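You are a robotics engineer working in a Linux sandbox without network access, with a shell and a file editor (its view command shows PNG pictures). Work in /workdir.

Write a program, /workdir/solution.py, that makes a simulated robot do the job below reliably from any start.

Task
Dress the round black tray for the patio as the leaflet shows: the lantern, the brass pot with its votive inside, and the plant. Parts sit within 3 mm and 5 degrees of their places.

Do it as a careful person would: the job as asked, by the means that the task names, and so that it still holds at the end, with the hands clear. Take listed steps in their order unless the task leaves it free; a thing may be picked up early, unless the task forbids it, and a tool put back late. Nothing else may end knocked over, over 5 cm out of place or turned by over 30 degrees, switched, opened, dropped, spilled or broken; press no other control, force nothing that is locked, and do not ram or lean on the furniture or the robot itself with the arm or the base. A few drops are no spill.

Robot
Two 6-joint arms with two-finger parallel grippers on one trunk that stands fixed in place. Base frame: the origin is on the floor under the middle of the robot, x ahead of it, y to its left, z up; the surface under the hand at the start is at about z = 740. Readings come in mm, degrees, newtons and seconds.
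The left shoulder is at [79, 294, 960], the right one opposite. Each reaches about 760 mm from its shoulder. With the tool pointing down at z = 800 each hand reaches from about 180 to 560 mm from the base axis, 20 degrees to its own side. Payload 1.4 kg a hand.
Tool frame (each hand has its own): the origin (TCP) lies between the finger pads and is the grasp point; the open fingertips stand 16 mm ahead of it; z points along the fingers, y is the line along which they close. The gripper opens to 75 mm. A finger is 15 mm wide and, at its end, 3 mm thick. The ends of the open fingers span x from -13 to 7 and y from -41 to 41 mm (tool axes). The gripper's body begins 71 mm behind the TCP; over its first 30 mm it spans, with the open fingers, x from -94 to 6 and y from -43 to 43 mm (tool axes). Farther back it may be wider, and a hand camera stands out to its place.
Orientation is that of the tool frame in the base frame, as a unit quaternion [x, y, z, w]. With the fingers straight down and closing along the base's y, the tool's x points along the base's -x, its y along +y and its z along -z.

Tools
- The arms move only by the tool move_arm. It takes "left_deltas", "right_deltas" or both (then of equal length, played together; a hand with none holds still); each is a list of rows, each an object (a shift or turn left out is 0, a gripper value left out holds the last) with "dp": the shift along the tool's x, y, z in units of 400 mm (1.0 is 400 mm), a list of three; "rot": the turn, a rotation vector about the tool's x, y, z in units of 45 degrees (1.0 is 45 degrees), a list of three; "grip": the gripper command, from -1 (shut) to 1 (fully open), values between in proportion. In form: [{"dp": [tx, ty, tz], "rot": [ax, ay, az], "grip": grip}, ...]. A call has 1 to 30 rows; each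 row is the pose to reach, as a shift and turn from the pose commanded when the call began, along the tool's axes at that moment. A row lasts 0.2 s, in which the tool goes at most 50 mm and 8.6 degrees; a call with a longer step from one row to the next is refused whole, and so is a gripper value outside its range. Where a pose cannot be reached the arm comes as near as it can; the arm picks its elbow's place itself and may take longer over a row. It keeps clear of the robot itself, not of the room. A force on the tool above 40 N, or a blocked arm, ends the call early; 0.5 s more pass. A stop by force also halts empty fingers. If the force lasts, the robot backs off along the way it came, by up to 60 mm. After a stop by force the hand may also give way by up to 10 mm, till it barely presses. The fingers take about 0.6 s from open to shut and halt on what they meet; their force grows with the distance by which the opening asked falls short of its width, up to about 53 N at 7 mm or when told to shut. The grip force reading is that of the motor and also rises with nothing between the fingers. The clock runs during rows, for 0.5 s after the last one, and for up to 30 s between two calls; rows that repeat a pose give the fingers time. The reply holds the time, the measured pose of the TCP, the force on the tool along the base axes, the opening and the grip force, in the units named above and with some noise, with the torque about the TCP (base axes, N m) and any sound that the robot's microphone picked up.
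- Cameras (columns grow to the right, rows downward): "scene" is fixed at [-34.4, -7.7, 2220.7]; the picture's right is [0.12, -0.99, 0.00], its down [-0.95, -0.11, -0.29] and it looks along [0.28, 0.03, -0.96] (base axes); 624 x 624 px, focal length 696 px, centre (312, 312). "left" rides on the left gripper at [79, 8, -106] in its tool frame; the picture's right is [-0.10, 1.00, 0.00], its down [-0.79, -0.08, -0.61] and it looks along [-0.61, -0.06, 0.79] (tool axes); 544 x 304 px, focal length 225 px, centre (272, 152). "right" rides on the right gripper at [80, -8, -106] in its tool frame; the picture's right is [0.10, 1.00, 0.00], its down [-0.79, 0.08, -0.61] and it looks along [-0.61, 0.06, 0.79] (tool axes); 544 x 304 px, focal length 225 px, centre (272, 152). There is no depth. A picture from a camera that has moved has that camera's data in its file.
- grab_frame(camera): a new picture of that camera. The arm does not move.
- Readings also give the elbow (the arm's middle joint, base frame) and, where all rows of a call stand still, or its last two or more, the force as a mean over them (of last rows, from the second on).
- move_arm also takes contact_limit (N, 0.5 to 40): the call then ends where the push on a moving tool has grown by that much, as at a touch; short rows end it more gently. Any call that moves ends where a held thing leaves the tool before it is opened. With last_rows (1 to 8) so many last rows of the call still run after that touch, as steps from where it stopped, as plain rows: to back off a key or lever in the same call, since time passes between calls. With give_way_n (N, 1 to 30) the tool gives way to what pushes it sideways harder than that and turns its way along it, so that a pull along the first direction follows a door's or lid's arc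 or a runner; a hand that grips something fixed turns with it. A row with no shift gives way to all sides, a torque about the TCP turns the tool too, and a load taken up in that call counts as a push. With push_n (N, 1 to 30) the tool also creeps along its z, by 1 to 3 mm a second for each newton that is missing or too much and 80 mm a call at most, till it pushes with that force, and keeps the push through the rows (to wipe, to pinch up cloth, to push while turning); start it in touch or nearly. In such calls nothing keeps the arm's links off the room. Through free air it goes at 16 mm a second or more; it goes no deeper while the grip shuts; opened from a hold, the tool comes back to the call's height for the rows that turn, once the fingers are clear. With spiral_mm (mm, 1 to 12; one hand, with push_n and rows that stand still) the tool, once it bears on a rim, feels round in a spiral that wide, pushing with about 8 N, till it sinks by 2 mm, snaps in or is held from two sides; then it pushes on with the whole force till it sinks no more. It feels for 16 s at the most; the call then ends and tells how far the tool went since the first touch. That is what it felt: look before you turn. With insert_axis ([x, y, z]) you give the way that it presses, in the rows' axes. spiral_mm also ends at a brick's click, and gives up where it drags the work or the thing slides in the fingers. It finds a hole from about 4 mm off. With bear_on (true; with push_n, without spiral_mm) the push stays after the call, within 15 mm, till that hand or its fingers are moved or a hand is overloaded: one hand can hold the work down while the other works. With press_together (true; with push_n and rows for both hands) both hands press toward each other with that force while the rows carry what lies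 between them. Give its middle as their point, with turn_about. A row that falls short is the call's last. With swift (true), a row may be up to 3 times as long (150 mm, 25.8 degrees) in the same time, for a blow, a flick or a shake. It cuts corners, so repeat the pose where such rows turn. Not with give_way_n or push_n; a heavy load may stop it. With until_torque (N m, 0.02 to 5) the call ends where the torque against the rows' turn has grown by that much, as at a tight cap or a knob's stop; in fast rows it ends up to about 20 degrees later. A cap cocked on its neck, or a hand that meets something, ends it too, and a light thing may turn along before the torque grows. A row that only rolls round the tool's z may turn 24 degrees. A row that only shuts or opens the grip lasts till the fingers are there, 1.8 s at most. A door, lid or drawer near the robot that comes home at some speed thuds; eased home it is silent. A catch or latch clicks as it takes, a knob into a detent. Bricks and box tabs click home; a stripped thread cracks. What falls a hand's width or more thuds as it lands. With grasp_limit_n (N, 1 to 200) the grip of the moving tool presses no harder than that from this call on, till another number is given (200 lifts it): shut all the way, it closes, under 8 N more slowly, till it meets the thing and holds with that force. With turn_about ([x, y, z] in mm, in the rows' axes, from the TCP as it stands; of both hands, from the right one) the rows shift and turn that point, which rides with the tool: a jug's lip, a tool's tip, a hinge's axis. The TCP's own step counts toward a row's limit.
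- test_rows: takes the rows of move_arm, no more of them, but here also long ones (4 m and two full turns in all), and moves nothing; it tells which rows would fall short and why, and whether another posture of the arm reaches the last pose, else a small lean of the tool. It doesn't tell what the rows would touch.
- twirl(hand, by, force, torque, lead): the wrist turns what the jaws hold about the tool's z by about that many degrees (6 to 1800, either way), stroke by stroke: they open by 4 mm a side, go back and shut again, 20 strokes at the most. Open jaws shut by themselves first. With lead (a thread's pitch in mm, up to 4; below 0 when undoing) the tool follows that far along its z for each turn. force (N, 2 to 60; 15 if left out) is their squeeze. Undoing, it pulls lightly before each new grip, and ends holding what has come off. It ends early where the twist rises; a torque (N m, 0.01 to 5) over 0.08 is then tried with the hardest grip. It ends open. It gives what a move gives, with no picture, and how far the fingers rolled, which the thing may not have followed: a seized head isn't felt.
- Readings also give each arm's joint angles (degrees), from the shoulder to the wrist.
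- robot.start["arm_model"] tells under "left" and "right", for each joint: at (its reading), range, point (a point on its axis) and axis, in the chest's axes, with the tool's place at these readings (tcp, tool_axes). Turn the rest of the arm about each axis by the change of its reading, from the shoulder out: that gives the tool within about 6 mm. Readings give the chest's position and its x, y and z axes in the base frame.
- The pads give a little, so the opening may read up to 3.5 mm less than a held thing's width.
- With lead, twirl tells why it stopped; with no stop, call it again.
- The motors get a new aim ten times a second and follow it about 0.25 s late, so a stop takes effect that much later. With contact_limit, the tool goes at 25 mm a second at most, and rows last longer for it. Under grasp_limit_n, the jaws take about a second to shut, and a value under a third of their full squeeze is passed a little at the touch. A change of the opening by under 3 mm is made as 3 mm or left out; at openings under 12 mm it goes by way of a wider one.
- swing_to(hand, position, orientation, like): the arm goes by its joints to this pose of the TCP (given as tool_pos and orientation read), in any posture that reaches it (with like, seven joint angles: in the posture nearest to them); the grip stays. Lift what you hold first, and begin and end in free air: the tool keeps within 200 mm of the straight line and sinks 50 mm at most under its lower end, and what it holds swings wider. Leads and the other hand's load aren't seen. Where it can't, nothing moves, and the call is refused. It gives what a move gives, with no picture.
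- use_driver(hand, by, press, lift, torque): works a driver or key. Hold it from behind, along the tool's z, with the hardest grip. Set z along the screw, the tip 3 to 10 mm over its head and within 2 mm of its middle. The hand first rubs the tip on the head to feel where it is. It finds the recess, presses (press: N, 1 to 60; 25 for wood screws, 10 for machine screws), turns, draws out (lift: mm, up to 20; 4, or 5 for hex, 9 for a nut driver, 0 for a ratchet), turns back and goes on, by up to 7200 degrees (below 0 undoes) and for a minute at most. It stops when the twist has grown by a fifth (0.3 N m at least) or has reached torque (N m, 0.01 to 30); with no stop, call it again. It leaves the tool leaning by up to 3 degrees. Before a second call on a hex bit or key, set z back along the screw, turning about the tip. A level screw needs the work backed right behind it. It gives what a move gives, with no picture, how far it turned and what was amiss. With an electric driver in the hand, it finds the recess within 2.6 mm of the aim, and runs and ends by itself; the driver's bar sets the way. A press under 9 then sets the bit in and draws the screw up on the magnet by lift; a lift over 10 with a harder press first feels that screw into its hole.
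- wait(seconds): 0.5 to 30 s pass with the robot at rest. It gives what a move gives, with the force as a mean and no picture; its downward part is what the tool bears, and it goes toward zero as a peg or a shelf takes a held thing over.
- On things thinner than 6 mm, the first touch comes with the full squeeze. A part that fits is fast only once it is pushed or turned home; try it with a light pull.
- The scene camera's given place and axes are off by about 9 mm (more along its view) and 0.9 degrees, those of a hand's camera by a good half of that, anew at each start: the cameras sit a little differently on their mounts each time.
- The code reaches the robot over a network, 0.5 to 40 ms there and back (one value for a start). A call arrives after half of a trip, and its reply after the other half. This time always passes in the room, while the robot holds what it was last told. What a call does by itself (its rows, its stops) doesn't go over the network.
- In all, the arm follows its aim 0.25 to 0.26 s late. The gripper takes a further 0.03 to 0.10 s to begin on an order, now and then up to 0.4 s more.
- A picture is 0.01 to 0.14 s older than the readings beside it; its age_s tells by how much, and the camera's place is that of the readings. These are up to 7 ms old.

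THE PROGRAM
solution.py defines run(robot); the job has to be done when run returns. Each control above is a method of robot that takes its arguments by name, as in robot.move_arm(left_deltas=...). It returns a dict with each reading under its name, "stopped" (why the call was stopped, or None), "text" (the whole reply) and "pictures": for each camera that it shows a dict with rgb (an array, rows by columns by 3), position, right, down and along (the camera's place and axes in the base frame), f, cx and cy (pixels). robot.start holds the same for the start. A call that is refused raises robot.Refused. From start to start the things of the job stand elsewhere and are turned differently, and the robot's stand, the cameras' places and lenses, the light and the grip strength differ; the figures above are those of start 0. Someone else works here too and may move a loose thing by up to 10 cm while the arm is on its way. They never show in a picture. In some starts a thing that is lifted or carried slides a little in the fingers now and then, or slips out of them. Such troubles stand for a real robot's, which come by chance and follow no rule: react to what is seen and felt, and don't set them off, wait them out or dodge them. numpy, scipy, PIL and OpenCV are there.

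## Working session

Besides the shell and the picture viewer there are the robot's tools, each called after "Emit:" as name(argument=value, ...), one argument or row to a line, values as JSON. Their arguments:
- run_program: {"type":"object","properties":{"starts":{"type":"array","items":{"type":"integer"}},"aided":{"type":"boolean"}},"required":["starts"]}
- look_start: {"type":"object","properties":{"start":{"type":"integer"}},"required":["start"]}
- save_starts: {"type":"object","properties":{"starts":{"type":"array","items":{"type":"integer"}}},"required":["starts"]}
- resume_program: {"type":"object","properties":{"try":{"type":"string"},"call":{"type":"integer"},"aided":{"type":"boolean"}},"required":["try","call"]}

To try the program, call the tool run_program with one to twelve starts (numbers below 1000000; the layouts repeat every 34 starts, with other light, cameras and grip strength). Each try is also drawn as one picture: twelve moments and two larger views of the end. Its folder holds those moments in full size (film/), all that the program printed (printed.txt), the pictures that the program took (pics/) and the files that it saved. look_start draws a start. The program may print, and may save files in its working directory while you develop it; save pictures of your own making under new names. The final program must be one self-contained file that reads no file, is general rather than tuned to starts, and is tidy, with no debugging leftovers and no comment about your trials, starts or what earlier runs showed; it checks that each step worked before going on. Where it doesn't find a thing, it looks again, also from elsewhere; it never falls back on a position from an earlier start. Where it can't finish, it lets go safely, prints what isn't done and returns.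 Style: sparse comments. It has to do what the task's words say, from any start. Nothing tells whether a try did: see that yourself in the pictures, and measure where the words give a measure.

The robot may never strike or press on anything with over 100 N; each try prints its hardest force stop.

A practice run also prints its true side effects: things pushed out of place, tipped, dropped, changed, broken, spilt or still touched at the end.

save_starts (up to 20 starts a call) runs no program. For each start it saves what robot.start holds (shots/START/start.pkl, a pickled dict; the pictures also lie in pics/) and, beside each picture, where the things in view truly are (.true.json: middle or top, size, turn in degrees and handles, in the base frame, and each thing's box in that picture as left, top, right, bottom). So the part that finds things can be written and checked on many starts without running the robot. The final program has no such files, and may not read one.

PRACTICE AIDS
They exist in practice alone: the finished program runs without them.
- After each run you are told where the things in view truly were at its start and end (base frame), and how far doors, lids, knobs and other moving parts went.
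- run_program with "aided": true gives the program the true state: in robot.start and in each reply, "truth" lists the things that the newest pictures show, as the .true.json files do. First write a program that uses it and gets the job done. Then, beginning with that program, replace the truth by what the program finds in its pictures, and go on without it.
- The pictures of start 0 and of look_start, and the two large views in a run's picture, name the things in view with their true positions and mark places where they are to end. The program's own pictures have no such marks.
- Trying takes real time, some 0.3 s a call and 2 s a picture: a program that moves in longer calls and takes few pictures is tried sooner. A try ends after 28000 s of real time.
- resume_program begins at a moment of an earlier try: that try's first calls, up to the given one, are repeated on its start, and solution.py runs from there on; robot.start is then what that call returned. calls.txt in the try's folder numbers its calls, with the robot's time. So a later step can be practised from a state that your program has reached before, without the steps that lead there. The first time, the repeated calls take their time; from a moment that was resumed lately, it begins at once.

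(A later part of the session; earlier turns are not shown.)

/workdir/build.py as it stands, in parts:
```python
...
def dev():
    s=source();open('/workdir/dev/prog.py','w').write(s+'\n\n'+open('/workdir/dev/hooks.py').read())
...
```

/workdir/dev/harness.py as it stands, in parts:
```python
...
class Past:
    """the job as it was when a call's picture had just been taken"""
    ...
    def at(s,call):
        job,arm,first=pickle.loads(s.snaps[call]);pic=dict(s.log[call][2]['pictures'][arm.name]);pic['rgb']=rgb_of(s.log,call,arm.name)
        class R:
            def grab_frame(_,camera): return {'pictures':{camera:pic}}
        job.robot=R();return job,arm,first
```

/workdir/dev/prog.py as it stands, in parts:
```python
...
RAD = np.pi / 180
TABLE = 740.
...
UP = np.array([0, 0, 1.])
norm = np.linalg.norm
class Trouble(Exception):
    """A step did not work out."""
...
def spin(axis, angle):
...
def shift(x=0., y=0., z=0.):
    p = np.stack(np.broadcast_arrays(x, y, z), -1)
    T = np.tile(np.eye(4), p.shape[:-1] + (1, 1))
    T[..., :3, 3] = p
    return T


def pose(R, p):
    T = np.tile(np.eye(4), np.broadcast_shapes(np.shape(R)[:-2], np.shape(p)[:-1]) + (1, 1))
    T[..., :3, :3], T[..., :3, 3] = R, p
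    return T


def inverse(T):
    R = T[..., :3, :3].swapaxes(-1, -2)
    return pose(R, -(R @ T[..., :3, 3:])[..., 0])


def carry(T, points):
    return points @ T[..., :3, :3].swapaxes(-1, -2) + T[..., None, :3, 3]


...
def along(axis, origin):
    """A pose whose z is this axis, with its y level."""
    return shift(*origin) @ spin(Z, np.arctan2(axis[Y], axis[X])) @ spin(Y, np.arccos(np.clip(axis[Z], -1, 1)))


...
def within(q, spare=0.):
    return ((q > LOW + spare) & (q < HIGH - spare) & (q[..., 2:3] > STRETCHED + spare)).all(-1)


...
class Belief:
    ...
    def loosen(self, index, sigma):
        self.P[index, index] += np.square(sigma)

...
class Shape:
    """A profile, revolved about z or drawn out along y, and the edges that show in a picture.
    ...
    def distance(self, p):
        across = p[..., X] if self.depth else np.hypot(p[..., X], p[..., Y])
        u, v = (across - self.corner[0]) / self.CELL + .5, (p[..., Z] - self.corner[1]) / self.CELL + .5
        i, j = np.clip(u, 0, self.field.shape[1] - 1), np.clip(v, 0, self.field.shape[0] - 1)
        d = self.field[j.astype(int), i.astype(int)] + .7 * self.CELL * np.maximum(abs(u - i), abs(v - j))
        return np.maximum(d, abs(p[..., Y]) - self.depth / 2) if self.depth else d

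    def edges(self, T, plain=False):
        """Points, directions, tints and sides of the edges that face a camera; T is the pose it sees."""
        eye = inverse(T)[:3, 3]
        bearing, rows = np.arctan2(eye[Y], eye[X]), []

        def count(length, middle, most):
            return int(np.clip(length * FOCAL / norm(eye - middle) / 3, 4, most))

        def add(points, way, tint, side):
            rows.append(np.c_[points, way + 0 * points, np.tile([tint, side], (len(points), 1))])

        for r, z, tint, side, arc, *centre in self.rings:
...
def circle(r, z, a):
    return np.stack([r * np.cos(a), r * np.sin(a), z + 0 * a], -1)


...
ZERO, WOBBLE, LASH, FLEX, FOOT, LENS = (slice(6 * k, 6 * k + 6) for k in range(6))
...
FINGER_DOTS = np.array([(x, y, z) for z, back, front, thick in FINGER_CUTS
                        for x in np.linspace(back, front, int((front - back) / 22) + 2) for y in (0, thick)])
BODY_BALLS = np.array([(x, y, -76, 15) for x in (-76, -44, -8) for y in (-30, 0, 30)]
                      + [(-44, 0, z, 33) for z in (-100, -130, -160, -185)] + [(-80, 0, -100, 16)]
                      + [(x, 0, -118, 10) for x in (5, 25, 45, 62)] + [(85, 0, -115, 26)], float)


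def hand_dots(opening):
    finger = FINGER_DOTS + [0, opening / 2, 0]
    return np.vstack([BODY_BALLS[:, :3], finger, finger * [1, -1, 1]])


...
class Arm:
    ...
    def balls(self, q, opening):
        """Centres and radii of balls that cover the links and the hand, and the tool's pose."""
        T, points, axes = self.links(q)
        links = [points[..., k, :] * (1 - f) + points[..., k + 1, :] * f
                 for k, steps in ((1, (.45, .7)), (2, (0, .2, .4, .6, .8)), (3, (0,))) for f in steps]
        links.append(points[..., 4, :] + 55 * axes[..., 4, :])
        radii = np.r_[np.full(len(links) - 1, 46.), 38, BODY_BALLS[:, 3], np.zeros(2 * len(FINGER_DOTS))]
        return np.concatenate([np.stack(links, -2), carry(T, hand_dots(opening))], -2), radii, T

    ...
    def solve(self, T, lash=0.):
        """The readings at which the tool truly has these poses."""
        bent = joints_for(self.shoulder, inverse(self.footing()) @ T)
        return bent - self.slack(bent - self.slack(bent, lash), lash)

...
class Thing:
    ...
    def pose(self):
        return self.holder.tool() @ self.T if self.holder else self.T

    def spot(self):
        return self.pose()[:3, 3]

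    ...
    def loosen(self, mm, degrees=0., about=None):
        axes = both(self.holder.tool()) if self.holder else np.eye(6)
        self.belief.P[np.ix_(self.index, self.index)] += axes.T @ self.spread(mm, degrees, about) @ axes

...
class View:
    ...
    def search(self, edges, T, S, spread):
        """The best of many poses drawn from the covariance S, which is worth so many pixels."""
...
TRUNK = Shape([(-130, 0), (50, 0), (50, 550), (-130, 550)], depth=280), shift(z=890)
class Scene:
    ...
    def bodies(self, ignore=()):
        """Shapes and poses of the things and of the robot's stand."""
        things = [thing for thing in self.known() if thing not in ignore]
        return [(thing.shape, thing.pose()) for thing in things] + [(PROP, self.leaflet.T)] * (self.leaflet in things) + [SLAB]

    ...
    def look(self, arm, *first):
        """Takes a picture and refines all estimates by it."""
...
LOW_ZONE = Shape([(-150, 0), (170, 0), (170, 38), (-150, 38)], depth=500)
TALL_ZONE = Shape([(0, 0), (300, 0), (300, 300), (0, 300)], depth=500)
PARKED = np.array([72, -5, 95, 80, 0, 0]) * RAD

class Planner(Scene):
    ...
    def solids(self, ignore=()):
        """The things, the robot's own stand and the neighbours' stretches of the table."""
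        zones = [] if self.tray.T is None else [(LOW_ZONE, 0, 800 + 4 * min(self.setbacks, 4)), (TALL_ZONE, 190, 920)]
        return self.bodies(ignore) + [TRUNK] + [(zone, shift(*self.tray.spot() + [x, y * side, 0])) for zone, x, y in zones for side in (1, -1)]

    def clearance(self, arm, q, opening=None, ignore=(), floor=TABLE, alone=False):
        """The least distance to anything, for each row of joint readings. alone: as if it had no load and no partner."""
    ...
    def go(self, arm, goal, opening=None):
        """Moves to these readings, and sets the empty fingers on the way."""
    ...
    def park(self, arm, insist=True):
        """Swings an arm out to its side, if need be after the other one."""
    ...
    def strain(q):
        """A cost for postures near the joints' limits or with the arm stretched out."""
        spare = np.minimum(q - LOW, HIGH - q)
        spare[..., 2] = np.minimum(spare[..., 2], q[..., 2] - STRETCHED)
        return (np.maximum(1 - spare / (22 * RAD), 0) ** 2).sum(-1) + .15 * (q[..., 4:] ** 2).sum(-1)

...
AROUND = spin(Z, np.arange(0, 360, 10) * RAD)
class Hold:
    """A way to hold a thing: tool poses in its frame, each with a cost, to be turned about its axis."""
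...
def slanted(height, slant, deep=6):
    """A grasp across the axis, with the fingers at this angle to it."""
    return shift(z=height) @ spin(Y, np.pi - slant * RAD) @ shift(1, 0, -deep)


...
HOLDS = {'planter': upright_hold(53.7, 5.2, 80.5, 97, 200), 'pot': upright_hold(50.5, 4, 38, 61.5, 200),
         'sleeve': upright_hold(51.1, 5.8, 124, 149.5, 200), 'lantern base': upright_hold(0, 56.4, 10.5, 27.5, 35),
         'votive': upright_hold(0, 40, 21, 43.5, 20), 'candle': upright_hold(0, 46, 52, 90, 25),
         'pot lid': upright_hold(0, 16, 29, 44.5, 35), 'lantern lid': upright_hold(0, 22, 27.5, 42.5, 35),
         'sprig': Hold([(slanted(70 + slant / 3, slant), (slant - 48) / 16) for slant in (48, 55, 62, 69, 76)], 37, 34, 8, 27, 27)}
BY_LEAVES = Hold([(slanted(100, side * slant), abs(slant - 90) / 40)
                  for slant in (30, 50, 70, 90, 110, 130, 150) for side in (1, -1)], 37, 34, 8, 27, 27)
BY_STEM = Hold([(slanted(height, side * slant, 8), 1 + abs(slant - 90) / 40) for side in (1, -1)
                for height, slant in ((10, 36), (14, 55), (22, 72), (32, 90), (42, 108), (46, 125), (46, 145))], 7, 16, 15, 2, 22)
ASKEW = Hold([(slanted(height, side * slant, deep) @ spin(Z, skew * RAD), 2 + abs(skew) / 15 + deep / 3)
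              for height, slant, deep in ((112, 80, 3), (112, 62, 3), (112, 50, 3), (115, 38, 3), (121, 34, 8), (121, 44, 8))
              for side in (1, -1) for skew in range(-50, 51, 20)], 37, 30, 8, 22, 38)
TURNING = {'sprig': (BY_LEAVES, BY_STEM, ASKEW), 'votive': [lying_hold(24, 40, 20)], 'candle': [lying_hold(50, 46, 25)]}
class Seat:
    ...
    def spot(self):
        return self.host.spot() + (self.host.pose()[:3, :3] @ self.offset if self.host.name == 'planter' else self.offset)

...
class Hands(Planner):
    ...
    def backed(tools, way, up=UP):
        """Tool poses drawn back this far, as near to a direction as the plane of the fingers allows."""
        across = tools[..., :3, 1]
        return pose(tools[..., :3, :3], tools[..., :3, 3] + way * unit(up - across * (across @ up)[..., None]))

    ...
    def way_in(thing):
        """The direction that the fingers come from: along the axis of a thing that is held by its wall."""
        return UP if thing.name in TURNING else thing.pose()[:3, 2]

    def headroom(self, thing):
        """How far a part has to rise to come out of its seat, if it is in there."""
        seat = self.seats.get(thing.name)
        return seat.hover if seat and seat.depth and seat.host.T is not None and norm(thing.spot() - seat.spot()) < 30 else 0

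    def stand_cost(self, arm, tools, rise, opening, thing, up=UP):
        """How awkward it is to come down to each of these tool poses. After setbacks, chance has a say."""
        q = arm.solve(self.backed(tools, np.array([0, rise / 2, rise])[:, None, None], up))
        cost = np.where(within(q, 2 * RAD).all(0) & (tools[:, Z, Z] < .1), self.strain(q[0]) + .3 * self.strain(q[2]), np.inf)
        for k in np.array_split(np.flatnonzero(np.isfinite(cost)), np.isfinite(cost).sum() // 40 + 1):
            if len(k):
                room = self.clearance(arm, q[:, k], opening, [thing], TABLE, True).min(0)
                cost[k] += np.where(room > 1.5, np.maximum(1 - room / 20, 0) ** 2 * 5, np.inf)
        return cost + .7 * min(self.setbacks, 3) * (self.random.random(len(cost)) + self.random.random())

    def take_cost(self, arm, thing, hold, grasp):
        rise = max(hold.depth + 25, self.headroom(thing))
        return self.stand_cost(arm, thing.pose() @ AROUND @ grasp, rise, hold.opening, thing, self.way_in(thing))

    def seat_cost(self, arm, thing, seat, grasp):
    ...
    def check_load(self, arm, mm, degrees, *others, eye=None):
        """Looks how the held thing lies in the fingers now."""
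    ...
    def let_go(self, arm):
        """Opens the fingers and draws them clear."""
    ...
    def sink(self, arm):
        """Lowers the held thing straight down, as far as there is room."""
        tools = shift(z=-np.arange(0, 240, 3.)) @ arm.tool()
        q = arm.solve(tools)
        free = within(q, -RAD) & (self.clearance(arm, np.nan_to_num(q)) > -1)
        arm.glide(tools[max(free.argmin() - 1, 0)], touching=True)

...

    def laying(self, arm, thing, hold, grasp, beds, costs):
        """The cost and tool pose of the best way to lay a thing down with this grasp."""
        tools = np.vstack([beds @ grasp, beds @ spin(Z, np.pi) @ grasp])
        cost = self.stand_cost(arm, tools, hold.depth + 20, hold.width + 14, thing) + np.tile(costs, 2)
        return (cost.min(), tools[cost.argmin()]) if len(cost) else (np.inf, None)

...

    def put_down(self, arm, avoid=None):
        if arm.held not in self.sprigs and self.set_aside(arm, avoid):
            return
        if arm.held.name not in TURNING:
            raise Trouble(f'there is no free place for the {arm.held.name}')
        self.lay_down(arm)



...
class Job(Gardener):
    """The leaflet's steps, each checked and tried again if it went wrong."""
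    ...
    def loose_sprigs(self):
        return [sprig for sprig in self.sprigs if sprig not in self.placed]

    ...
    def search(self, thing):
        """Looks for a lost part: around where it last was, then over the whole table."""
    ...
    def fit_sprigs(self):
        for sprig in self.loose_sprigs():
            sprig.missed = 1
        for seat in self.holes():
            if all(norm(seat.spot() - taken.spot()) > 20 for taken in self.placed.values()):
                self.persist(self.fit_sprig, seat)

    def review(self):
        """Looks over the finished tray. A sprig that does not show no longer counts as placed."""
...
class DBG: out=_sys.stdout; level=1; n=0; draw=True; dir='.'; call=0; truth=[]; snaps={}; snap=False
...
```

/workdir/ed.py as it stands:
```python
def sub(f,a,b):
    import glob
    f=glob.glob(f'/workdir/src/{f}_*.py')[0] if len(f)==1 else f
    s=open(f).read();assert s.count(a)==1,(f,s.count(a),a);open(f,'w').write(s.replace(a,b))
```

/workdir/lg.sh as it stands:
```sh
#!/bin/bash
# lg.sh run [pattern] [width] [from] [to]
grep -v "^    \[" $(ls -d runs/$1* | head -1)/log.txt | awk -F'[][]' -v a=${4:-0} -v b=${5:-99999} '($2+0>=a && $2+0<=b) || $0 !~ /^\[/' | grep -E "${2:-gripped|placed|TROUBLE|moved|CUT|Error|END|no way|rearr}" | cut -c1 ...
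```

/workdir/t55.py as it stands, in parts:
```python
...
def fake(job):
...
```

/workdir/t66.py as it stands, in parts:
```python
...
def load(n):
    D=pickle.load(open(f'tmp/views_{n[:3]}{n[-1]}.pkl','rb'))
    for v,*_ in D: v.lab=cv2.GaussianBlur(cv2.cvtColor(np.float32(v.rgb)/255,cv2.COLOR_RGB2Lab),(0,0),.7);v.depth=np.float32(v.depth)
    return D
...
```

```bash
cd /workdir && cat > t75.py <<'E'
# collect true layouts (first sighting of everything) from shots and aided runs
import json,pickle,glob,re,numpy as np,os
L={k:{} for k in range(34)}
def add(k,t):
    n=t['name']
    if n=='boxwood sprig':
        S=L[k].setdefault('sprigs',[])
        if len(S)<4 and all(np.linalg.norm(np.subtract(t['centre'],s['centre']))>25 for s in S): S.append(t)
    else: L[k].setdefault(n,t)
for i in range(40):
    for c in ['scene','left','right']:
        for t in json.load(open(f'shots/{i}/pics/000_{c}.true.json'))['things']: add(i%34,t)
for d in sorted(glob.glob('runs/0[12]*/log.pkl')):
    if int(d[5:8])<19 or d[5:8]=='024': continue
    k=int(re.search(r'start(\d+)',d)[1])%34
    try: log=pickle.load(open(d,'rb'))
    except Exception: continue
    for n,kk,r in log[:60]:
        for t in r.get('truth') or []: add(k,t)
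pickle.dump(L,open('tmp/layouts.pkl','wb'))
for k,v in L.items():
    f=v.get('tray leaflet');t=v.get('round tray')
    print(k,'T',t and np.int32(t['centre'][:2]),'F',f and (np.int32(f['centre'][:2]),int(f['yaw'])),' '.join(f"({s['centre'][0]:.0f},{s['centre'][1]:.0f}"+(f",z{s['centre'][2]:.0f},t{s['tilt']}" if s['centre'][2]>770 else '')+f" h{(s['yaw']-90+180)%360-180:.0f} r{np.hypot(s['centre'][0]-60,s['centre'][1]+300):.0f})" for s in v.get('sprigs',[])))
E
python t75.py | sed 's/array//g; s/, dtype=int32//g'
```

```text
0 T [345  45] F (([675,  59]), -91) (594,-375 h-84 r539) (574,-221 h37 r520) (203,-292 h-51 r143) (528,-315 h135 r468)
1 T [443  54] F (([740,  43]), -95) (446,-246 h18 r390) (536,-154 h-176 r498) (430,-465 h26 r405) (656,-466 h130 r619)
2 T [338 -26] F (([672,  -2]), -89) (568,-281 h-56 r508) (532,-402 h134 r483) (334,-510 h-89 r345) (529,-506 h179 r512)
3 T [431 102] F (([724, 108]), -90) (773,-304 h-67 r713) (671,-107 h74 r641) (468,-412 h173 r423) (326,-405 h-105 r286)
4 T [474 -41] F (([804, -72]), -89) (515,-485,z803,t90 h-137 r491) (632,-304 h117 r572) (690,-458 h84 r650) (628,-519 h-107 r609)
5 T [433  91] F (([774, 181]), -79) (743,-167 h-50 r696) (664,-319 h-158 r604) (361,-408 h-47 r320) (612,-155 h-86 r571)
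6 T [351   7] F (([ 641, -143]), -93) (300,-510 h-44 r319) (518,-344 h-39 r460) (230,-521 h121 r279) (570,-478 h14 r540)
7 T [406 144] F (([750, 153]), -90) (642,-126 h148 r607) (590,-331 h80 r531) (318,-370 h36 r267) (610,-240 h140 r553)
8 T [347  86] F (([676, 189]), -89) (536,-118 h-63 r510) (534,-339 h128 r476) (565,-233 h163 r509) (390,-443 h-172 r360)
9 T [418  31] F (([715,  34]), -85) (512,-451 h-12 r477) (352,-455 h23 r331) (733,-309 h-77 r673) (648,-251 h163 r590)
10 T [464 -11] F (([756,  67]), -95) (765,-230 h15 r708) (649,-483 h14 r617) (637,-265 h115 r578) (375,-508 h-153 r377)
11 T [359 -62] F (([673, -41]), -87) (503,-260 h-73 r445) (738,-259 h-145 r679) (575,-555 h99 r575) (466,-558 h-26 r481)
12 T [439 154] F (([793, 184]), -93) (699,-191 h158 r648) (377,-375 h-21 r326) (423,-280 h79 r364) (712,-95 h-171 r683)
13 T [389  90] F (([749, 151]), -85) (624,-167 h28 r579) (416,-230,z779,t69 h163 r363) (630,-297 h87 r570) (558,-374 h-93 r503)
14 T [414   1] F (([756,  65]), -92) (356,-513 h1 r365) (703,-391 h-31 r649) (749,-158 h62 r703) (733,-255 h-119 r675)
15 T [367  38] F (([692,  58]), -92) (253,-466 h138 r255) (639,-348 h-63 r581) (514,-265 h-126 r455) (414,-444 h-164 r382)
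16 T [445  45] F None (525,-385,z803,t90 h-119 r473) (653,-201 h127 r601) (629,-466 h-179 r593) (649,-317 h-37 r589)
17 T [362  92] F None (304,-263 h-161 r247) (558,-167 h158 r515) (474,-402 h178 r426) (548,-307 h102 r488)
18 T [434  48] F None (336,-465 h-152 r322) (429,-453 h-44 r399) (591,-205 h93 r539) (587,-332 h-155 r528)
19 T [376 137] F (([670, 269]), -87) (531,-283 h-120 r471) (438,-219,z815,t2 h176 r387) (624,-121 h35 r592) (434,-372 h-176 r381)
20 T [362 -13] F (([677,   6]), -84) (354,-507 h-148 r360) (502,-205 h80 r452) (628,-366 h-68 r572) (550,-493 h-180 r527)
21 T [445  45] F (([795,  76]), -90) (465,-445 h-39 r430) (700,-225 h-104 r644) (753,-401 h-64 r700) (670,-452 h-74 r629)
22 T [395  95] F None (281,-273 h7 r223) (672,-179 h157 r624) (446,-416 h175 r403) (641,-351 h8 r583)
23 T [463  62] F (([756,  91]), -87) (466,-466 h-7 r439) (782,-289 h-47 r722) (354,-462 h-137 r336) (591,-344 h79 r533)
24 T [384  57] F None (392,-274 h176 r333) (641,-327 h-144 r582) (379,-463 h164 r358) (386,-193 h-55 r343)
25 T [324 -47] F (([612, -21]), -88) (509,-538 h1 r508) (601,-423 h-154 r555) (389,-559 h-46 r419) (507,-294 h141 r447)
26 T [436   6] F None (349,-365 h-80 r296) (681,-311 h150 r621) (623,-439 h168 r580) (432,-521 h154 r433)
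27 T [338 -65] F None (413,-504,z802,t90 h48 r408) (439,-416,z815,t4 h-167 r396) (551,-335 h-121 r492) (586,-531 h-130 r574)
28 T [364  39] F None (544,-339 h173 r486) (344,-442 h164 r318) (445,-473 h10 r422) (641,-186 h134 r592)
29 T [324  -9] F (([698,   6]), -94) (269,-519 h160 r303) (524,-414 h68 r478) (493,-207 h96 r443) (450,-450,z815,t0 h-180 r418)
30 T [345  45] F (([680,  -6]), -85) (344,-355,z802,t90 h-122 r289) (453,-321,z815,t3 h-180 r394) (386,-467 h-145 r366) (641,-369 h-143 r585)
31 T [395 145] F None (598,-325 h-94 r539) (636,-223 h135 r581) (686,-138 h108 r647) (552,-445 h-80 r513)
32 T [437 -22] F (([746, -18]), -89) (559,-469 h127 r527) (700,-347 h-146 r642) (421,-489,z802,t90 h66 r407) (280,-508 h49 r303)
33 T [443  87] F (([743, 120]), -91) (676,-183 h72 r627) (442,-418 h31 r400) (420,-263,z803,t90 h3 r362) (626,-139 h-134 r588)
```

```bash
cd /workdir && python - <<'E'
import pickle
L=pickle.load(open('tmp/layouts.pkl','rb'));print(L[11]['tray leaflet'])
E
cat > t74.py <<'E'
import sys;sys.path.insert(0,'/workdir/dev')
from prog import *
import harness as H
DBG.level=0;DBG.draw=False
job,arm,first=H.Past(sys.argv[1]).at(int(sys.argv[2]));s=first[0]
print('leaflet',job.leaflet.T[:3,3],np.degrees(np.arctan2(job.leaflet.T[1,0],job.leaflet.T[0,0])),'tray',job.tray.spot(),'sprig',s.spot(),s.T[:3,2])
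for name,hold in (('plant',HOLDS['sprig']),('leaves',BY_LEAVES),('stem',BY_STEM)):
    for k,(g,d) in enumerate(hold.grasps):
        tools=s.pose()@AROUND@g;rise=hold.depth+25
        q=arm.solve(job.backed(tools,np.array([0,rise/2,rise])[:,None,None]))
        ok=within(q,2*RAD).all(0)&(tools[:,Z,Z]<.1)
        if ok.any():
            room=job.clearance(arm,q[:,ok],hold.opening,[s],TABLE,True)
            T=job.leaflet.T;job.leaflet.T=None;room2=job.clearance(arm,q[:,ok],hold.opening,[s],TABLE,True).min(0);job.leaflet.T=T
            print(name,k,g[:3,3].round(),'n',ok.sum(),'room',room[:,room.min(0).argmax()].round(1),'w/o leaflet',room2.max().round(1))
E
python t74.py 025_start113 542; python - <<'E'
import cv2,numpy as np,glob
fs=sorted(glob.glob('/workdir/runs/025_start113/v5[4-7]*.jpg'));print([f[-7:-4] for f in fs])
ims=[cv2.resize(cv2.imread(f'/workdir/runs/025_start113/v{k}.jpg'),None,fx=.6,fy=.6,interpolation=cv2.INTER_AREA) for k in [f[-7:-4] for f in fs][:4]+[f[-7:-4] for f in fs][7:9]]
cv2.imwrite('/workdir/tmp/m.png',np.vstack([np.hstack(ims[i:i+2]) for i in (0,2,4)]))
E
```

```text
{'name': 'tray leaflet', 'centre': [673.0, -41.0, 873.0], 'size': [420.0, 193.0, 265.0], 'yaw': -87.0, 'tilt': 0, 'foot_top_z': [740.0, 1005.0]}
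leaflet [587.97 -38.56 741.59] 3.775998561880584 tray [369.75 -56.58 739.65] sprig [ 802.56 -213.49  762.52] [-0.81 -0.59 -0.01]
plant 0 [-5.  0. 89.] n 3 room [-29.6 -19.5 -15. ] w/o leaflet -28.6
plant 1 [-5.  0. 91.] n 3 room [-33.7 -23.1 -14.5] w/o leaflet -24.8
plant 2 [-6.  0. 93.] n 3 room [-41.1 -35.3 -17.7] w/o leaflet -20.0
plant 3 [-6.  0. 94.] n 2 room [-48.5 -49.  -50. ] w/o leaflet -28.6
plant 4 [-6.  0. 96.] n 1 room [-55.5 -72.7 -57.4] w/o leaflet -42.5
leaves 0 [ -4.   0. 105.] n 4 room [-28.7 -28.5 -28.3] w/o leaflet -28.7
leaves 1 [  2.   0. 106.] n 12 room [-15.9 -10.7 -13. ] w/o leaflet -13.4
leaves 2 [ -5.   0. 103.] n 3 room [-28.3 -18.2  -8.1] w/o leaflet -28.3
leaves 3 [  4.   0. 105.] n 7 room [-29.8 -23.1 -17.8] w/o leaflet -1.3
leaves 4 [ -6.   0. 101.] n 2 room [-48.5 -49.  -50. ] w/o leaflet -28.7
leaves 5 [  5.   0. 103.] n 4 room [-39.4 -42.  -41.5] w/o leaflet -12.1
stem 0 [-6.  0. 16.] n 2 room [-43.5 -52.2 -40.5] w/o leaflet -24.7
stem 1 [-7.  0. 18.] n 2 room [-75.5 -79.  -80. ] w/o leaflet -12.5
stem 2 [-8.  0. 24.] n 1 room [-62.8 -72.5 -81.7] w/o leaflet -41.0
stem 7 [ 4.  0. 17.] n 5 room [-40.9 -39.1 -51.7] w/o leaflet -2.3
['540', '542', '544', '546', '548', '553', '555', '561', '563', '565', '567', '569', '571', '573', '575', '577', '579']
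```

View /workdir/tmp/m.png

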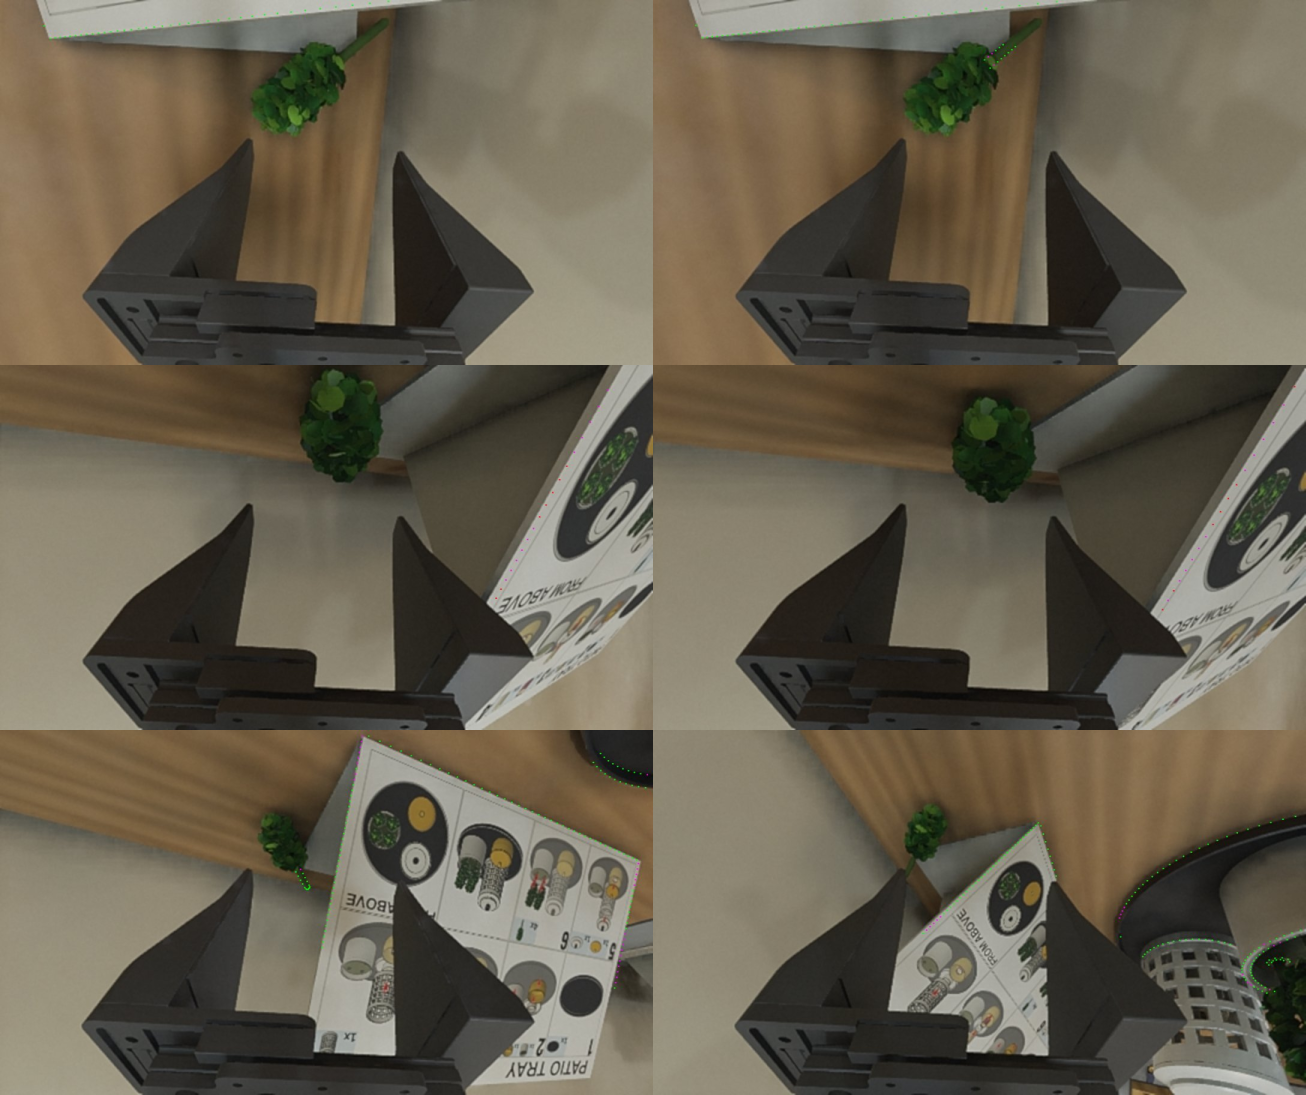

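```bash
cd /workdir && cp -r src tmp/src_025 && cat > tmp/e.py <<'E'
from ed import sub
sub('b',"bearing, rows = np.arctan2(eye[Y], eye[X]), []","bearing, rows = np.arctan2(eye[Y], eye[X]), [np.zeros((0, 8))]")
sub('f','''        """The things, the robot's own stand and the neighbours' stretches of the table."""
        zones = [] if self.tray.T is None else [(LOW_ZONE, 0, 800 + 4 * min(self.setbacks, 4)), (TALL_ZONE, 190, 920)]
        return self.bodies(ignore) + [TRUNK] + [(zone, shift(*self.tray.spot() + [x, y * side, 0])) for zone, x, y in zones for side in (1, -1)]
''','''        """The things, the robot's own stand, the wall and the neighbours' stretches of the table."""
        if self.tray.T is None:
            return self.bodies(ignore) + [TRUNK]
        low = 800 + 4 * min(self.setbacks, 4)
        zones = (LOW_ZONE, 0, low), (LOW_ZONE, 0, -low), (TALL_ZONE, 190, 920), (TALL_ZONE, 190, -920), (WALL, 440, 0)
        return self.bodies(ignore) + [TRUNK] + [(zone, shift(*self.tray.spot() + [x, y, 0])) for zone, x, y in zones]
''')
sub('f','''PARKED =''','''WALL = Shape([(0, 0), (60, 0), (60, 600), (0, 600)], depth=2000)
PARKED =''')
sub('g','''BY_LEAVES = Hold([(slanted(100, side * slant), abs(slant - 90) / 40)
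                  for slant in (30, 50, 70, 90, 110, 130, 150) for side in (1, -1)], 37, 34, 8, 27, 27)
BY_STEM = Hold([(slanted(height, side * slant, 8), 1 + abs(slant - 90) / 40) for side in (1, -1)
                for height, slant in ((10, 36), (14, 55), (22, 72), (32, 90), (42, 108), (46, 125), (46, 145))], 7, 16, 15, 2, 22)
''','''BY_LEAVES = Hold([(slanted(height + 6 * (slant < 50), side * slant), abs(slant - 90) / 40 + abs(height - 100) / 4)
                  for height in (100, 112) for slant in (90, 70, 110, 56, 130, 48, 42, 37, 141) for side in (1, -1)], 37, 34, 8, 27, 27)
BY_STEM = Hold([(slanted(max(height - less, 9), side * slant, 8), 1 + abs(slant - 90) / 40 + less / 15) for less in (0, 18, 37)
                for height, slant in ((32, 90), (42, 108), (22, 72), (46, 122), (14, 55), (46, 134), (12, 45), (46, 145), (10, 36), (46, 157))
                if less < height for side in (1, -1)], 7, 16, 15, 2, 22)
''')
sub('g','''    def stand_cost(self, arm, tools, rise, opening, thing, up=UP):
        """How awkward it is to come down to each of these tool poses. After setbacks, chance has a say."""
        q = arm.solve(self.backed(tools, np.array([0, rise / 2, rise])[:, None, None], up))
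        cost = np.where(within(q, 2 * RAD).all(0) & (tools[:, Z, Z] < .1), self.strain(q[0]) + .3 * self.strain(q[2]), np.inf)
        for k in np.array_split(np.flatnonzero(np.isfinite(cost)), np.isfinite(cost).sum() // 40 + 1):
            if len(k):
                room = self.clearance(arm, q[:, k], opening, [thing], TABLE, True).min(0)
                cost[k] += np.where(room > 1.5, np.maximum(1 - room / 20, 0) ** 2 * 5, np.inf)
        return cost + .7 * min(self.setbacks, 3) * (self.random.random(len(cost)) + self.random.random())

    def take_cost(self, arm, thing, hold, grasp):
        rise = max(hold.depth + 25, self.headroom(thing))
        return self.stand_cost(arm, thing.pose() @ AROUND @ grasp, rise, hold.opening, thing, self.way_in(thing))
''','''    def stand_cost(self, arm, tools, rise, opening, thing, up=UP, extra=0., limit=None):
        """How awkward it is to come down to each of these tool poses. After setbacks, chance has a say.

        With a limit, only the best pose is sought, and only if it costs less than that.
        """
        q = arm.solve(self.backed(tools, np.array([0, rise / 2, rise])[:, None, None], up))
        least = np.where(within(q, 2 * RAD).all(0) & (tools[:, Z, Z] < .1), self.strain(q[0]) + .3 * self.strain(q[2]), np.inf)
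        least += extra + .7 * min(self.setbacks, 3) * (self.random.random(len(least)) + self.random.random())
        order, cost = np.argsort(least)[:np.isfinite(least).sum()], np.full(len(least), np.inf)
        order = order[(carry(tools[order], hand_dots(opening))[..., Z] - HAND_RADII).min(1) > TABLE]
        for k in np.split(order, range(40, len(order), 40)) if len(order) else ():
            if limit is not None and least[k[0]] + .2 > min(limit, cost.min()):
                break
            room = self.clearance(arm, q[:, k], opening, [thing], TABLE, True).min(0)
            cost[k] = least[k] + np.where(room > 1.5, np.maximum(1 - room / 20, 0) ** 2 * 5, np.inf)
        return cost

    def take_cost(self, arm, thing, hold, grasp, limit=None):
        rise = max(hold.depth + 25, self.headroom(thing))
        return self.stand_cost(arm, thing.pose() @ AROUND @ grasp, rise, hold.opening, thing, self.way_in(thing), limit=limit)
''')
sub('c','''def hand_dots(opening):''','''HAND_RADII = np.r_[BODY_BALLS[:, 3], np.zeros(2 * len(FINGER_DOTS))]


def hand_dots(opening):''')
sub('c',''' + [(85, 0, -115, 26)], float)


HAND_RADII''',''' + [(85, 0, -115, 26)], float)
HAND_RADII''')
sub('c',"38, BODY_BALLS[:, 3], np.zeros(2 * len(FINGER_DOTS))]","38, HAND_RADII]")
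s=open('src/g_hands.py').read()
a=s.index('    def laying(self');b=s.index('    def put_down(self')
s=s[:a]+'''    def laying(self, arm, thing, hold, grasp, beds, costs, limit):
        """The cost and tool pose of the best way to lay a thing down with this grasp, or to let it go just over the table."""
        tools = (beds[:, None] @ AROUND[::2] @ grasp).reshape(-1, 4, 4)
        extra = costs.repeat(len(AROUND) // 2) + 4 * tools[:, Z, Y] ** 2
        for lift in 0, 10:
            cost = self.stand_cost(arm, shift(z=lift) @ tools, hold.depth + 20, hold.width + 14, thing, extra=extra + lift / 3, limit=limit)
            if np.isfinite(cost).any():
                return cost.min(), shift(z=lift) @ tools[cost.argmin()]
        return np.inf, None

    def rearrangement(self, arm, thing):
        """The cost, hold and grasp of the best way to stand a part up, or to lay a thing out better, or at least nearer."""
        beds, costs = self.beds(arm, thing)
        upright = shift(*self.tray.spot() + [-20, 300 * arm.side, 0]) @ AROUND
        best = np.inf, None, None
        for hold in TURNING.get(thing.name, [HOLDS[thing.name]]):
            for grasp, dislike in hold.grasps:
                taking = self.take_cost(arm, thing, hold, grasp, best[0] - dislike) + dislike
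                left = best[0] - taking.min() if np.isfinite(taking).any() else 0
                if left > 0:
                    putting = min(self.laying(arm, thing, hold, grasp, beds[:60], costs[:60], min(left, 12))[0], 12)
                    if thing not in self.sprigs:
                        putting = min(putting + 8, self.stand_cost(arm, upright @ grasp, 40, hold.opening, thing).min())
                    if putting < left:
                        best = taking.min() + putting, hold, AROUND[taking.argmin()] @ grasp
        return best

    def lay_down(self, arm):
        """Lays the held thing on a free stretch of the table."""
        thing, grasp = arm.held, inverse(arm.held.T)
        grasp = spin(Z, -np.arctan2(-grasp[X, Y], grasp[Y, Y])) @ grasp
        beds, costs = self.beds(arm, thing)
        cost, tool = self.laying(arm, thing, arm.hold, grasp, beds[:400], costs[:400], np.inf)
        if tool is None:
            raise Trouble(f'there is no free place for the {thing.name}')
        self.go(arm, arm.solve(shift(z=25) @ tool))
        self.check_load(arm, 1, 2)
        self.sink(arm)
        self.let_go(arm)
        thing.loosen((8, 8, 3), (2, 2, 3))
        self.look(arm, thing)

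'''+s[b:]
s=s.replace("2 + abs(skew) / 15 + deep / 3)","12 + abs(skew) / 15 + deep / 3)")
s=s.replace("np.arange(0, 240, 3.)","np.arange(0, 240, 1.5)")
open('src/g_hands.py','w').write(s)
E
PYTHONPATH=. python tmp/e.py && cat > t76.py <<'E'
# coverage of far sprig poses
import sys,time;sys.path.insert(0,'/workdir/dev')
import build;build.dev()
from prog import *
import harness as H,prog,pickle
DBG.level=0;DBG.draw=False
def base(run,call):
    import os
    f=f'tmp/base_{run}.pkl'
    if not os.path.exists(f):
        job=H.Past(run).at(call)[0];job.robot=None;pickle.dump(job,open(f,'wb'))
    job=pickle.load(open(f,'rb'))
    for a in job.arms: a.q=PARKED*[a.side,1,1,1,1,1];a.hold=a.held=None;a.width=75
    return job
def poses(job,n,seed,rmin):
    r=np.random.default_rng(seed);s=job.loose_sprigs()[0];out=[]
    while len(out)<n:
        c=np.array([r.uniform(200,800),job.tray.spot()[1]-r.uniform(190,570),TABLE+22]);h=r.uniform(-np.pi,np.pi)
        rr=norm((c-job.right.shoulder-[10,0,0])[:2])
        if not rmin<rr<728: continue
        ax=circle(1,0,np.array(h));T=along(ax,c-69*ax);sk=carry(T,s.shape.skin)
        if min(sh.distance(carry(inverse(Q),sk)).min() for sh,Q in job.solids([s]))>1: out.append((T,c,h,rr))
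    return s,out
if __name__=='__main__':
  for run,call in (('025_start112',535),('025_start113',542)):
    job=base(run,call);s=job.loose_sprigs()[0];t=time.time();c,h,g=job.rearrangement(job.right,s);print(run,'actual',round(c,1),h and h.width,h is ASKEW,round(time.time()-t,1))
    s,P=poses(job,int(sys.argv[1]),0,650);res=[];t=time.time()
    for T,c,h,rr in P:
        s.T=T;cost,hold,g=job.rearrangement(job.right,s)
        kind='none' if hold is None else 'askew' if hold is ASKEW else 'stem' if hold is BY_STEM else 'leaves'
        res.append(kind)
        if kind in('none','askew'): print('  ',kind,c[:2].round(),'h',round(np.degrees(h)),'r',round(rr),'to leaflet',round(job.leaflet.shape.distance(carry(inverse(job.leaflet.T),c[None]+[0,0,100]))[0]),round(cost,1))
    print({k:res.count(k) for k in set(res)},round((time.time()-t)/len(P),1),'s each')
E
python t76.py 60
```

```text
025_start112 actual 4.5 7 False 0.4
   askew [ 738. -428.] h -166 r 680 to leaflet 277 18.2
   none [ 726. -546.] h -163 r 701 to leaflet 396 inf
{'askew': 1, 'leaves': 11, 'stem': 47, 'none': 1} 0.4 s each
025_start113 actual 21.0 37 True 0.5
   none [ 760. -507.] h 117 r 720 to leaflet 268 inf
   askew [ 726. -587.] h -163 r 716 to leaflet 346 22.6
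   none [ 748. -305.] h -86 r 678 to leaflet 66 inf
{'none': 2, 'leaves': 9, 'stem': 48, 'askew': 1} 0.5 s each
```

```bash
cd /workdir && cat > t77.py <<'E'
# whole job with the kinematic stand-in, from the true layouts
import sys,time,pickle
from t55 import *
import prog
L=pickle.load(open('tmp/layouts.pkl','rb'))
NAMES={'round tray':'tray','lantern base':'lantern base','battery candle':'candle','lattice sleeve':'sleeve','lantern lid':'lantern lid','brass pot':'pot','scented votive':'votive','pot lid':'pot lid','round planter':'planter','sprig block':'block'}
def make(k,rng,jit=0,placed=True):
    class R: start=pickle.load(open('shots/0/start.pkl','rb'))
    job=Job(R);v=L[k];g=np.array([9+rng.normal()*5,rng.normal()*3,0])
    for a in job.arms:
        a.q=PARKED*[a.side,1,1,1,1,1];a.error[ZERO]=rng.normal(size=6)*np.array([.8,.8,.8,2.5,1.5,1.5])*RAD
    for n,m in NAMES.items():
        if n in v: job.parts[m].T=shift(*(g+[*v[n]['centre'][:2],TABLE]))@spin(Z,v[n]['yaw']*RAD*(m!='tray'))
    f=v.get('tray leaflet') or dict(centre=np.array(v['round tray']['centre'])+[320,20,0],yaw=-90)
    job.leaflet.T=shift(*(g+[*f['centre'][:2],TABLE]))@spin(Z,(f['yaw']+90)*RAD)@shift(-96)
    for s,t in zip(job.sprigs,v['sprigs']):
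        h=(t['yaw']-90)*RAD+rng.normal()*jit*RAD;ax=circle(np.sin(t['tilt']*RAD),np.cos(t['tilt']*RAD),np.array(h));s.T=along(ax,g+t['centre']-69*ax+[*rng.normal(size=2)*jit,0])
    if placed:
        for n,s in job.seats.items(): job.parts[n].T=shift(*s.spot());job.placed[job.parts[n]]=s
    return fake(job)
if __name__=='__main__':
  rng=np.random.default_rng(int(sys.argv[1]))
  for k in map(int,sys.argv[2:]):
    job=make(k,rng);o=[];t0=time.time()
    def dbg(*a,level=1):
        if a[0] in('TROUBLE','TROUBLE in recovery'): o.append(f'<{a[1]}>')
        if a[0]=='rearrange': o.append(f'r{a[1]:.1f}'+'A'*a[3])
        if a[0]=='placed sprig': o.append('OK')
    prog.dbg=dbg
    try:
        job.fit_sprigs();job.review()
        for a in job.arms: job.park(a)
    except Trouble as t: o.append('FAILED')
    print(k,round(time.time()-t0),job.calls,' '.join(o)[:300],flush=True)
E
(python t77.py 0 $(seq 0 16) > tmp/o1.txt 2>&1 &) ; sleep 2; python t77.py 0 $(seq 17 33) > tmp/o2.txt 2>&1; sleep 20; cat tmp/o1.txt tmp/o2.txt
```

```text
0 11 207 OK OK r1.5 OK r1.7 OK
1 20 258 r0.2 OK r0.7 OK r3.2 OK r6.4 OK
2 14 230 OK r0.6 OK r0.7 OK r1.5 OK
3 22 257 r1.5 OK r2.3 OK r2.3 OK r2.7 OK
4 8 214 OK OK r2.1 OK r2.1 OK
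5 12 231 OK r1.2 OK r2.0 OK r2.8 OK
6 15 251 r1.4 OK r1.5 OK r1.6 OK r2.0 OK
7 9 208 OK OK r1.4 OK r2.3 OK
8 13 234 OK r0.6 OK r0.9 OK r3.5 OK
9 13 233 OK r1.6 OK r1.9 OK r2.7 OK
10 16 237 OK r1.7 OK r2.0 OK r4.4 OK
11 15 236 OK r2.0 OK r2.8 OK r22.9A OK
12 27 256 r1.5 OK r1.5 OK r2.4 OK r2.4 OK
13 14 232 OK r1.4 OK r1.7 OK r1.8 OK
14 14 229 OK r1.7 OK r2.7 OK r5.2 OK
15 17 249 r0.7 OK r2.0 OK r1.7 OK r4.8 OK
16 12 212 OK OK r1.5 OK r2.8 OK
17 14 228 OK r0.8 OK r0.9 OK r1.1 OK
18 14 233 OK r1.4 OK r1.7 OK r5.1 OK
19 12 209 OK OK r1.5 OK r1.6 OK
20 10 210 OK OK r1.3 OK r1.6 OK
21 17 260 r2.4 OK r2.9 OK r3.2 OK r3.9 OK
22 14 235 OK r1.4 OK r1.7 OK r4.3 OK
23 18 260 r2.3 OK r3.3 OK r3.4 OK r5.4 OK
24 13 230 OK r2.1 OK r2.7 OK r5.8 OK
25 16 260 r0.6 OK r0.7 OK r1.3 OK r3.6 OK
26 12 230 OK r1.3 OK r1.8 OK r5.7 OK
27 9 189 OK OK OK r1.0 OK
28 13 232 OK r0.7 OK r0.6 OK r2.0 OK
29 9 189 OK OK OK r3.1 OK
30 12 205 OK OK r2.0 OK r3.8 OK
31 22 237 OK r1.8 OK r2.0 OK r7.2 OK
32 10 210 OK OK r2.1 OK r2.4 OK
33 22 259 r0.2 OK r1.8 OK r1.9 OK r2.7 OK
```

```bash
cd /workdir && ./lg.sh 025_start107 "true|TROUB|over|gripped|lifted|moved|placed" 150 98 180; echo; ./lg.sh 025_start102 "true|TROUB|over|gripped|lifted|moved|placed" 150 92 122
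```

```text
[98]      | pot true [ 369 -157  773] t3 y108 err [13.9 -3.9 -0.1] t2.5
[100]      | pot true [ 369 -157  798] t3 y108 err [13.5 -4.1 -0.7] t2.6
[100] lifted pot 3.8 [-2.79 -3.03 -2.43  2.25  0.36 -1.08]
[103]      | tray true [433  91 750] t0 y-90 err [15.4 -5.5 -0.4] t0.1 | pot true [355 124 808] t0 y138 err [16.1 -4.  -0.7] t0.2
[105]      | tray true [433  91 750] t0 y-90 err [15.3 -5.5 -0.4] t0.1 | pot true [354 124 791] t0 y138 err [17.  -4.3 -0.6] t0.2
[105] over pot [-0.42 -1.75 14.76] 0.19
[107]      | tray true [433  91 750] t0 y-90 err [15.3 -5.5 -0.4] t0.1 | pot true [354 124 781] t0 y138 err [17.1 -3.9 -0.5] t0.4
[107] over pot [-0.29 -1.49  4.84] 0.36
[109]      | tray true [433  91 750] t0 y-90 err [15.3 -5.5 -0.4] t0.1 | pot true [354 123 776] t0 y138 err [16.7 -3.3 -0.2] t0.2
[109] over pot [-0.63 -1.85  0.17] 0.23
[112]      | tray true [433  91 750] t0 y-90 err [15.3 -5.5 -0.4] t0.1 | pot true [355 125 782] t0 y138 err [16.6 -3.7 -0.7] t0.1
[112] over pot [ 0.37 -0.    5.66] 0.14
[114]      | tray true [433  91 750] t0 y-90 err [15.3 -5.5 -0.4] t0.1 | pot true [354 123 776] t0 y138 err [16.5 -3.5 -0.3] t0.2
[114] over pot [-0.83 -1.93  0.06] 0.15
[117]      | tray true [433  91 750] t0 y-90 err [15.3 -5.5 -0.4] t0.1 | pot true [353 123 781] t0 y138 err [16.8 -4.1 -0.7] t0.3
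[117] over pot [-1.54 -2.71  4.7 ] 0.34
[119]      | tray true [433  91 750] t0 y-90 err [15.3 -5.5 -0.4] t0.1 | pot true [354 125 782] t0 y138 err [17.1 -4.3 -0.2] t0.0
[119] over pot [-0.2  -0.73  6.21] 0.03
[121]      | tray true [433  91 750] t0 y-90 err [15.3 -5.5 -0.4] t0.1 | pot true [354 124 776] t0 y138 err [16.5 -4.1 -0.2] t0.3
[121] over pot [-0.84 -1.63  0.18] 0.27
[124]      | tray true [433  91 750] t0 y-90 err [15.3 -5.5 -0.4] t0.1 | pot true [354 125 783] t0 y138 err [16.8 -3.3 -0.9] t0.2
[124] over pot [-0.46  0.43  6.51] 0.24
[126]      | tray true [433  91 750] t0 y-90 err [15.3 -5.5 -0.4] t0.1 | pot true [354 125 776] t0 y138 err [16.4 -4.3 -0.1] t0.1
[126] over pot [-0.88 -0.74  0.28] 0.07
[129]      | tray true [433  91 750] t0 y-90 err [15.3 -5.5 -0.4] t0.1 | pot true [354 125 776] t0 y138 err [16.3 -4.3 -0.2] t0.1
[131]      | tray true [433  91 750] t0 y-90 err [15.3 -5.4 -0.4] t0.1 | pot true [354 125 776] t0 y138 err [16.1 -4.4 -0.3] t0.1
[131] over pot [-1.19 -0.83  0.14] 0.07
[131] TROUBLE the pot is not in its place
[135]      | pot true [354 125 776] t0 y138 err [16.1 -4.5 -0.2] t0.0
[137]      | pot true [354 125 776] t0 y138 err [16.1 -4.4 -0.3] t0.0
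[139]      | pot true [354 125 776] t0 y138 err [16.1 -4.4 -0.4] t0.0
[141]      | pot true [354 125 776] t0 y138 err [16.2 -4.3 -0.4] t0.1
[143] gripped pot 4.9
[144]      | pot true [357 122 777] t1 y134 err [16.8 -3.8 -0.6] t1.4
[146]      | pot true [357 122 801] t2 y134 err [16.5 -3.5 -1.2] t1.6
[146] lifted pot 4.9 [-1.37  1.73  0.58 -0.51  1.26  3.48]
[148]      | tray true [433  91 750] t0 y-90 err [15.3 -5.2 -0.5] t0.2 | pot true [353 124 809] t0 y158 err [17.3 -3.8 -1. ] t0.1
[150]      | tray true [433  91 750] t0 y-90 err [15.3 -5.2 -0.5] t0.2 | pot true [354 126 793] t0 y158 err [16.4 -3.6 -1.4] t0.3
[150] over pot [-0.95  0.76 16.06] 0.3
[152]      | tray true [433  91 750] t0 y-90 err [15.2 -5.2 -0.5] t0.2 | pot true [354 126 783] t0 y158 err [17.  -3.9 -0.8] t0.1
[152] over pot [-0.26  0.49  6.75] 0.15
[154]      | tray true [433  91 750] t0 y-90 err [15.2 -5.2 -0.5] t0.2 | pot true [354 126 776] t0 y158 err [16.9 -3.7 -0.8] t0.3
[154] over pot [-0.39  0.73 -0.29] 0.34
[157]      | tray true [433  91 750] t0 y-90 err [15.2 -5.2 -0.5] t0.2 | pot true [354 127 776] t0 y158 err [16.5 -4.4 -1.1] t0.0
[159]      | tray true [433  91 750] t0 y-90 err [15.3 -5.1 -0.5] t0.1 | pot true [354 127 776] t0 y158 err [16.1 -4.2 -0.9] t0.0
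[159] over pot [-1.12  1.03 -0.33] 0.04
[159] TROUBLE the pot is not in its place
[161]      | pot true [354 127 776] t0 y158 err [16.1 -4.2 -0.9] t0.0
[165]      | pot true [354 127 776] t0 y158 err [16.2 -4.1 -0.7] t0.0
[167]      | pot true [354 127 776] t0 y158 err [16.3 -4.1 -0.7] t0.0
[169]      | pot true [354 127 776] t0 y158 err [16.3 -4.1 -0.7] t0.0
[171] gripped pot 4.7
[172]      | pot true [355 127 777] t1 y156 err [16.6 -4.4 -0.7] t0.8
[174]      | pot true [356 128 803] t1 y156 err [16.6 -3.8 -1.2] t1.0
[174] lifted pot 4.7 [-2.85  1.83 -1.16 -0.87 -0.07  1.76]
[176]      | tray true [433  91 750] t0 y-90 err [15.3 -5.1 -0.5] t0.2 | pot true [353 127 809] t0 y-162 err [16.8 -3.1 -0.2] t0.2
[178]      | tray true [433  91 750] t0 y-90 err [15.3 -5.1 -0.5] t0.2 | pot true [355 125 792] t0 y-162 err [16.1 -3.9 -0.7] t0.1
[178] over pot [-0.12 -0.69 15.81] 0.06
[180]      | tray true [433  91 750] t0 y-90 err [15.3 -5.1 -0.5] t0.2 | pot true [355 125 781] t0 y-162 err [16.4 -3.8 -0. ] t0.2
[180] over pot [ 0.07 -0.62  5.43] 0.16

[92]      | pot true [ 222 -194  794] t2 y4 err [3.6 0.1 0.7] t2.1
[92] lifted pot 3.8 [-2.12 -2.43 -0.5   1.58  0.71 -1.42]
[95]      | tray true [345  45 750] t0 y-90 err [ 5.2 -1.1 -0.2] t0.1 | pot true [266  79 809] t0 y39 err [ 5.7 -1.5 -0.8] t0.4
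[97]      | tray true [345  45 750] t0 y-90 err [ 5.2 -1.1 -0.2] t0.1 | pot true [265  82 792] t0 y39 err [ 6.1 -0.9 -0.7] t0.3
[97] over pot [-2.22  1.32 15.55] 0.26
[99]      | tray true [345  45 750] t0 y-90 err [ 5.2 -1.1 -0.2] t0.1 | pot true [268  80 784] t0 y39 err [ 5.8 -1.  -0.7] t0.2
[99] over pot [ 0.68 -0.85  7.54] 0.17
[101]      | tray true [345  45 750] t0 y-90 err [ 5.2 -1.1 -0.2] t0.1 | pot true [267  82 776] t0 y39 err [ 5.5 -1.7 -0.6] t0.2
[101] over pot [-0.76  0.45 -0.3 ] 0.17
[104]      | tray true [345  45 750] t0 y-90 err [ 5.2 -1.1 -0.3] t0.1 | pot true [267  82 776] t0 y39 err [ 5.4 -1.8 -0.5] t0.1
[106]      | tray true [345  45 750] t0 y-90 err [ 5.2 -1.1 -0.3] t0.1 | pot true [267  82 776] t0 y39 err [ 5.  -1.  -0.1] t0.3
[106] over pot [-1.25  1.04  0.19] 0.27
[106] TROUBLE the pot is not in its place
[108]      | pot true [267  82 776] t0 y39 err [ 5.1 -0.8 -0.1] t0.2
[112]      | pot true [267  82 776] t0 y39 err [ 5.  -0.7  0. ] t0.2
[114]      | pot true [267  82 776] t0 y39 err [ 5.  -0.6  0.1] t0.2
[116]      | pot true [267  82 776] t0 y39 err [ 4.9 -0.5  0.2] t0.2
[118] gripped pot 4.6
[119]      | pot true [266  85 777] t2 y35 err [ 5.3 -0.3  0.7] t2.0
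[121]      | pot true [268  88 801] t2 y35 err [ 5.2 -0.9  1. ] t2.1
[121] lifted pot 4.6 [-0.92  2.37 -2.01 -1.4   1.06  1.91]
```

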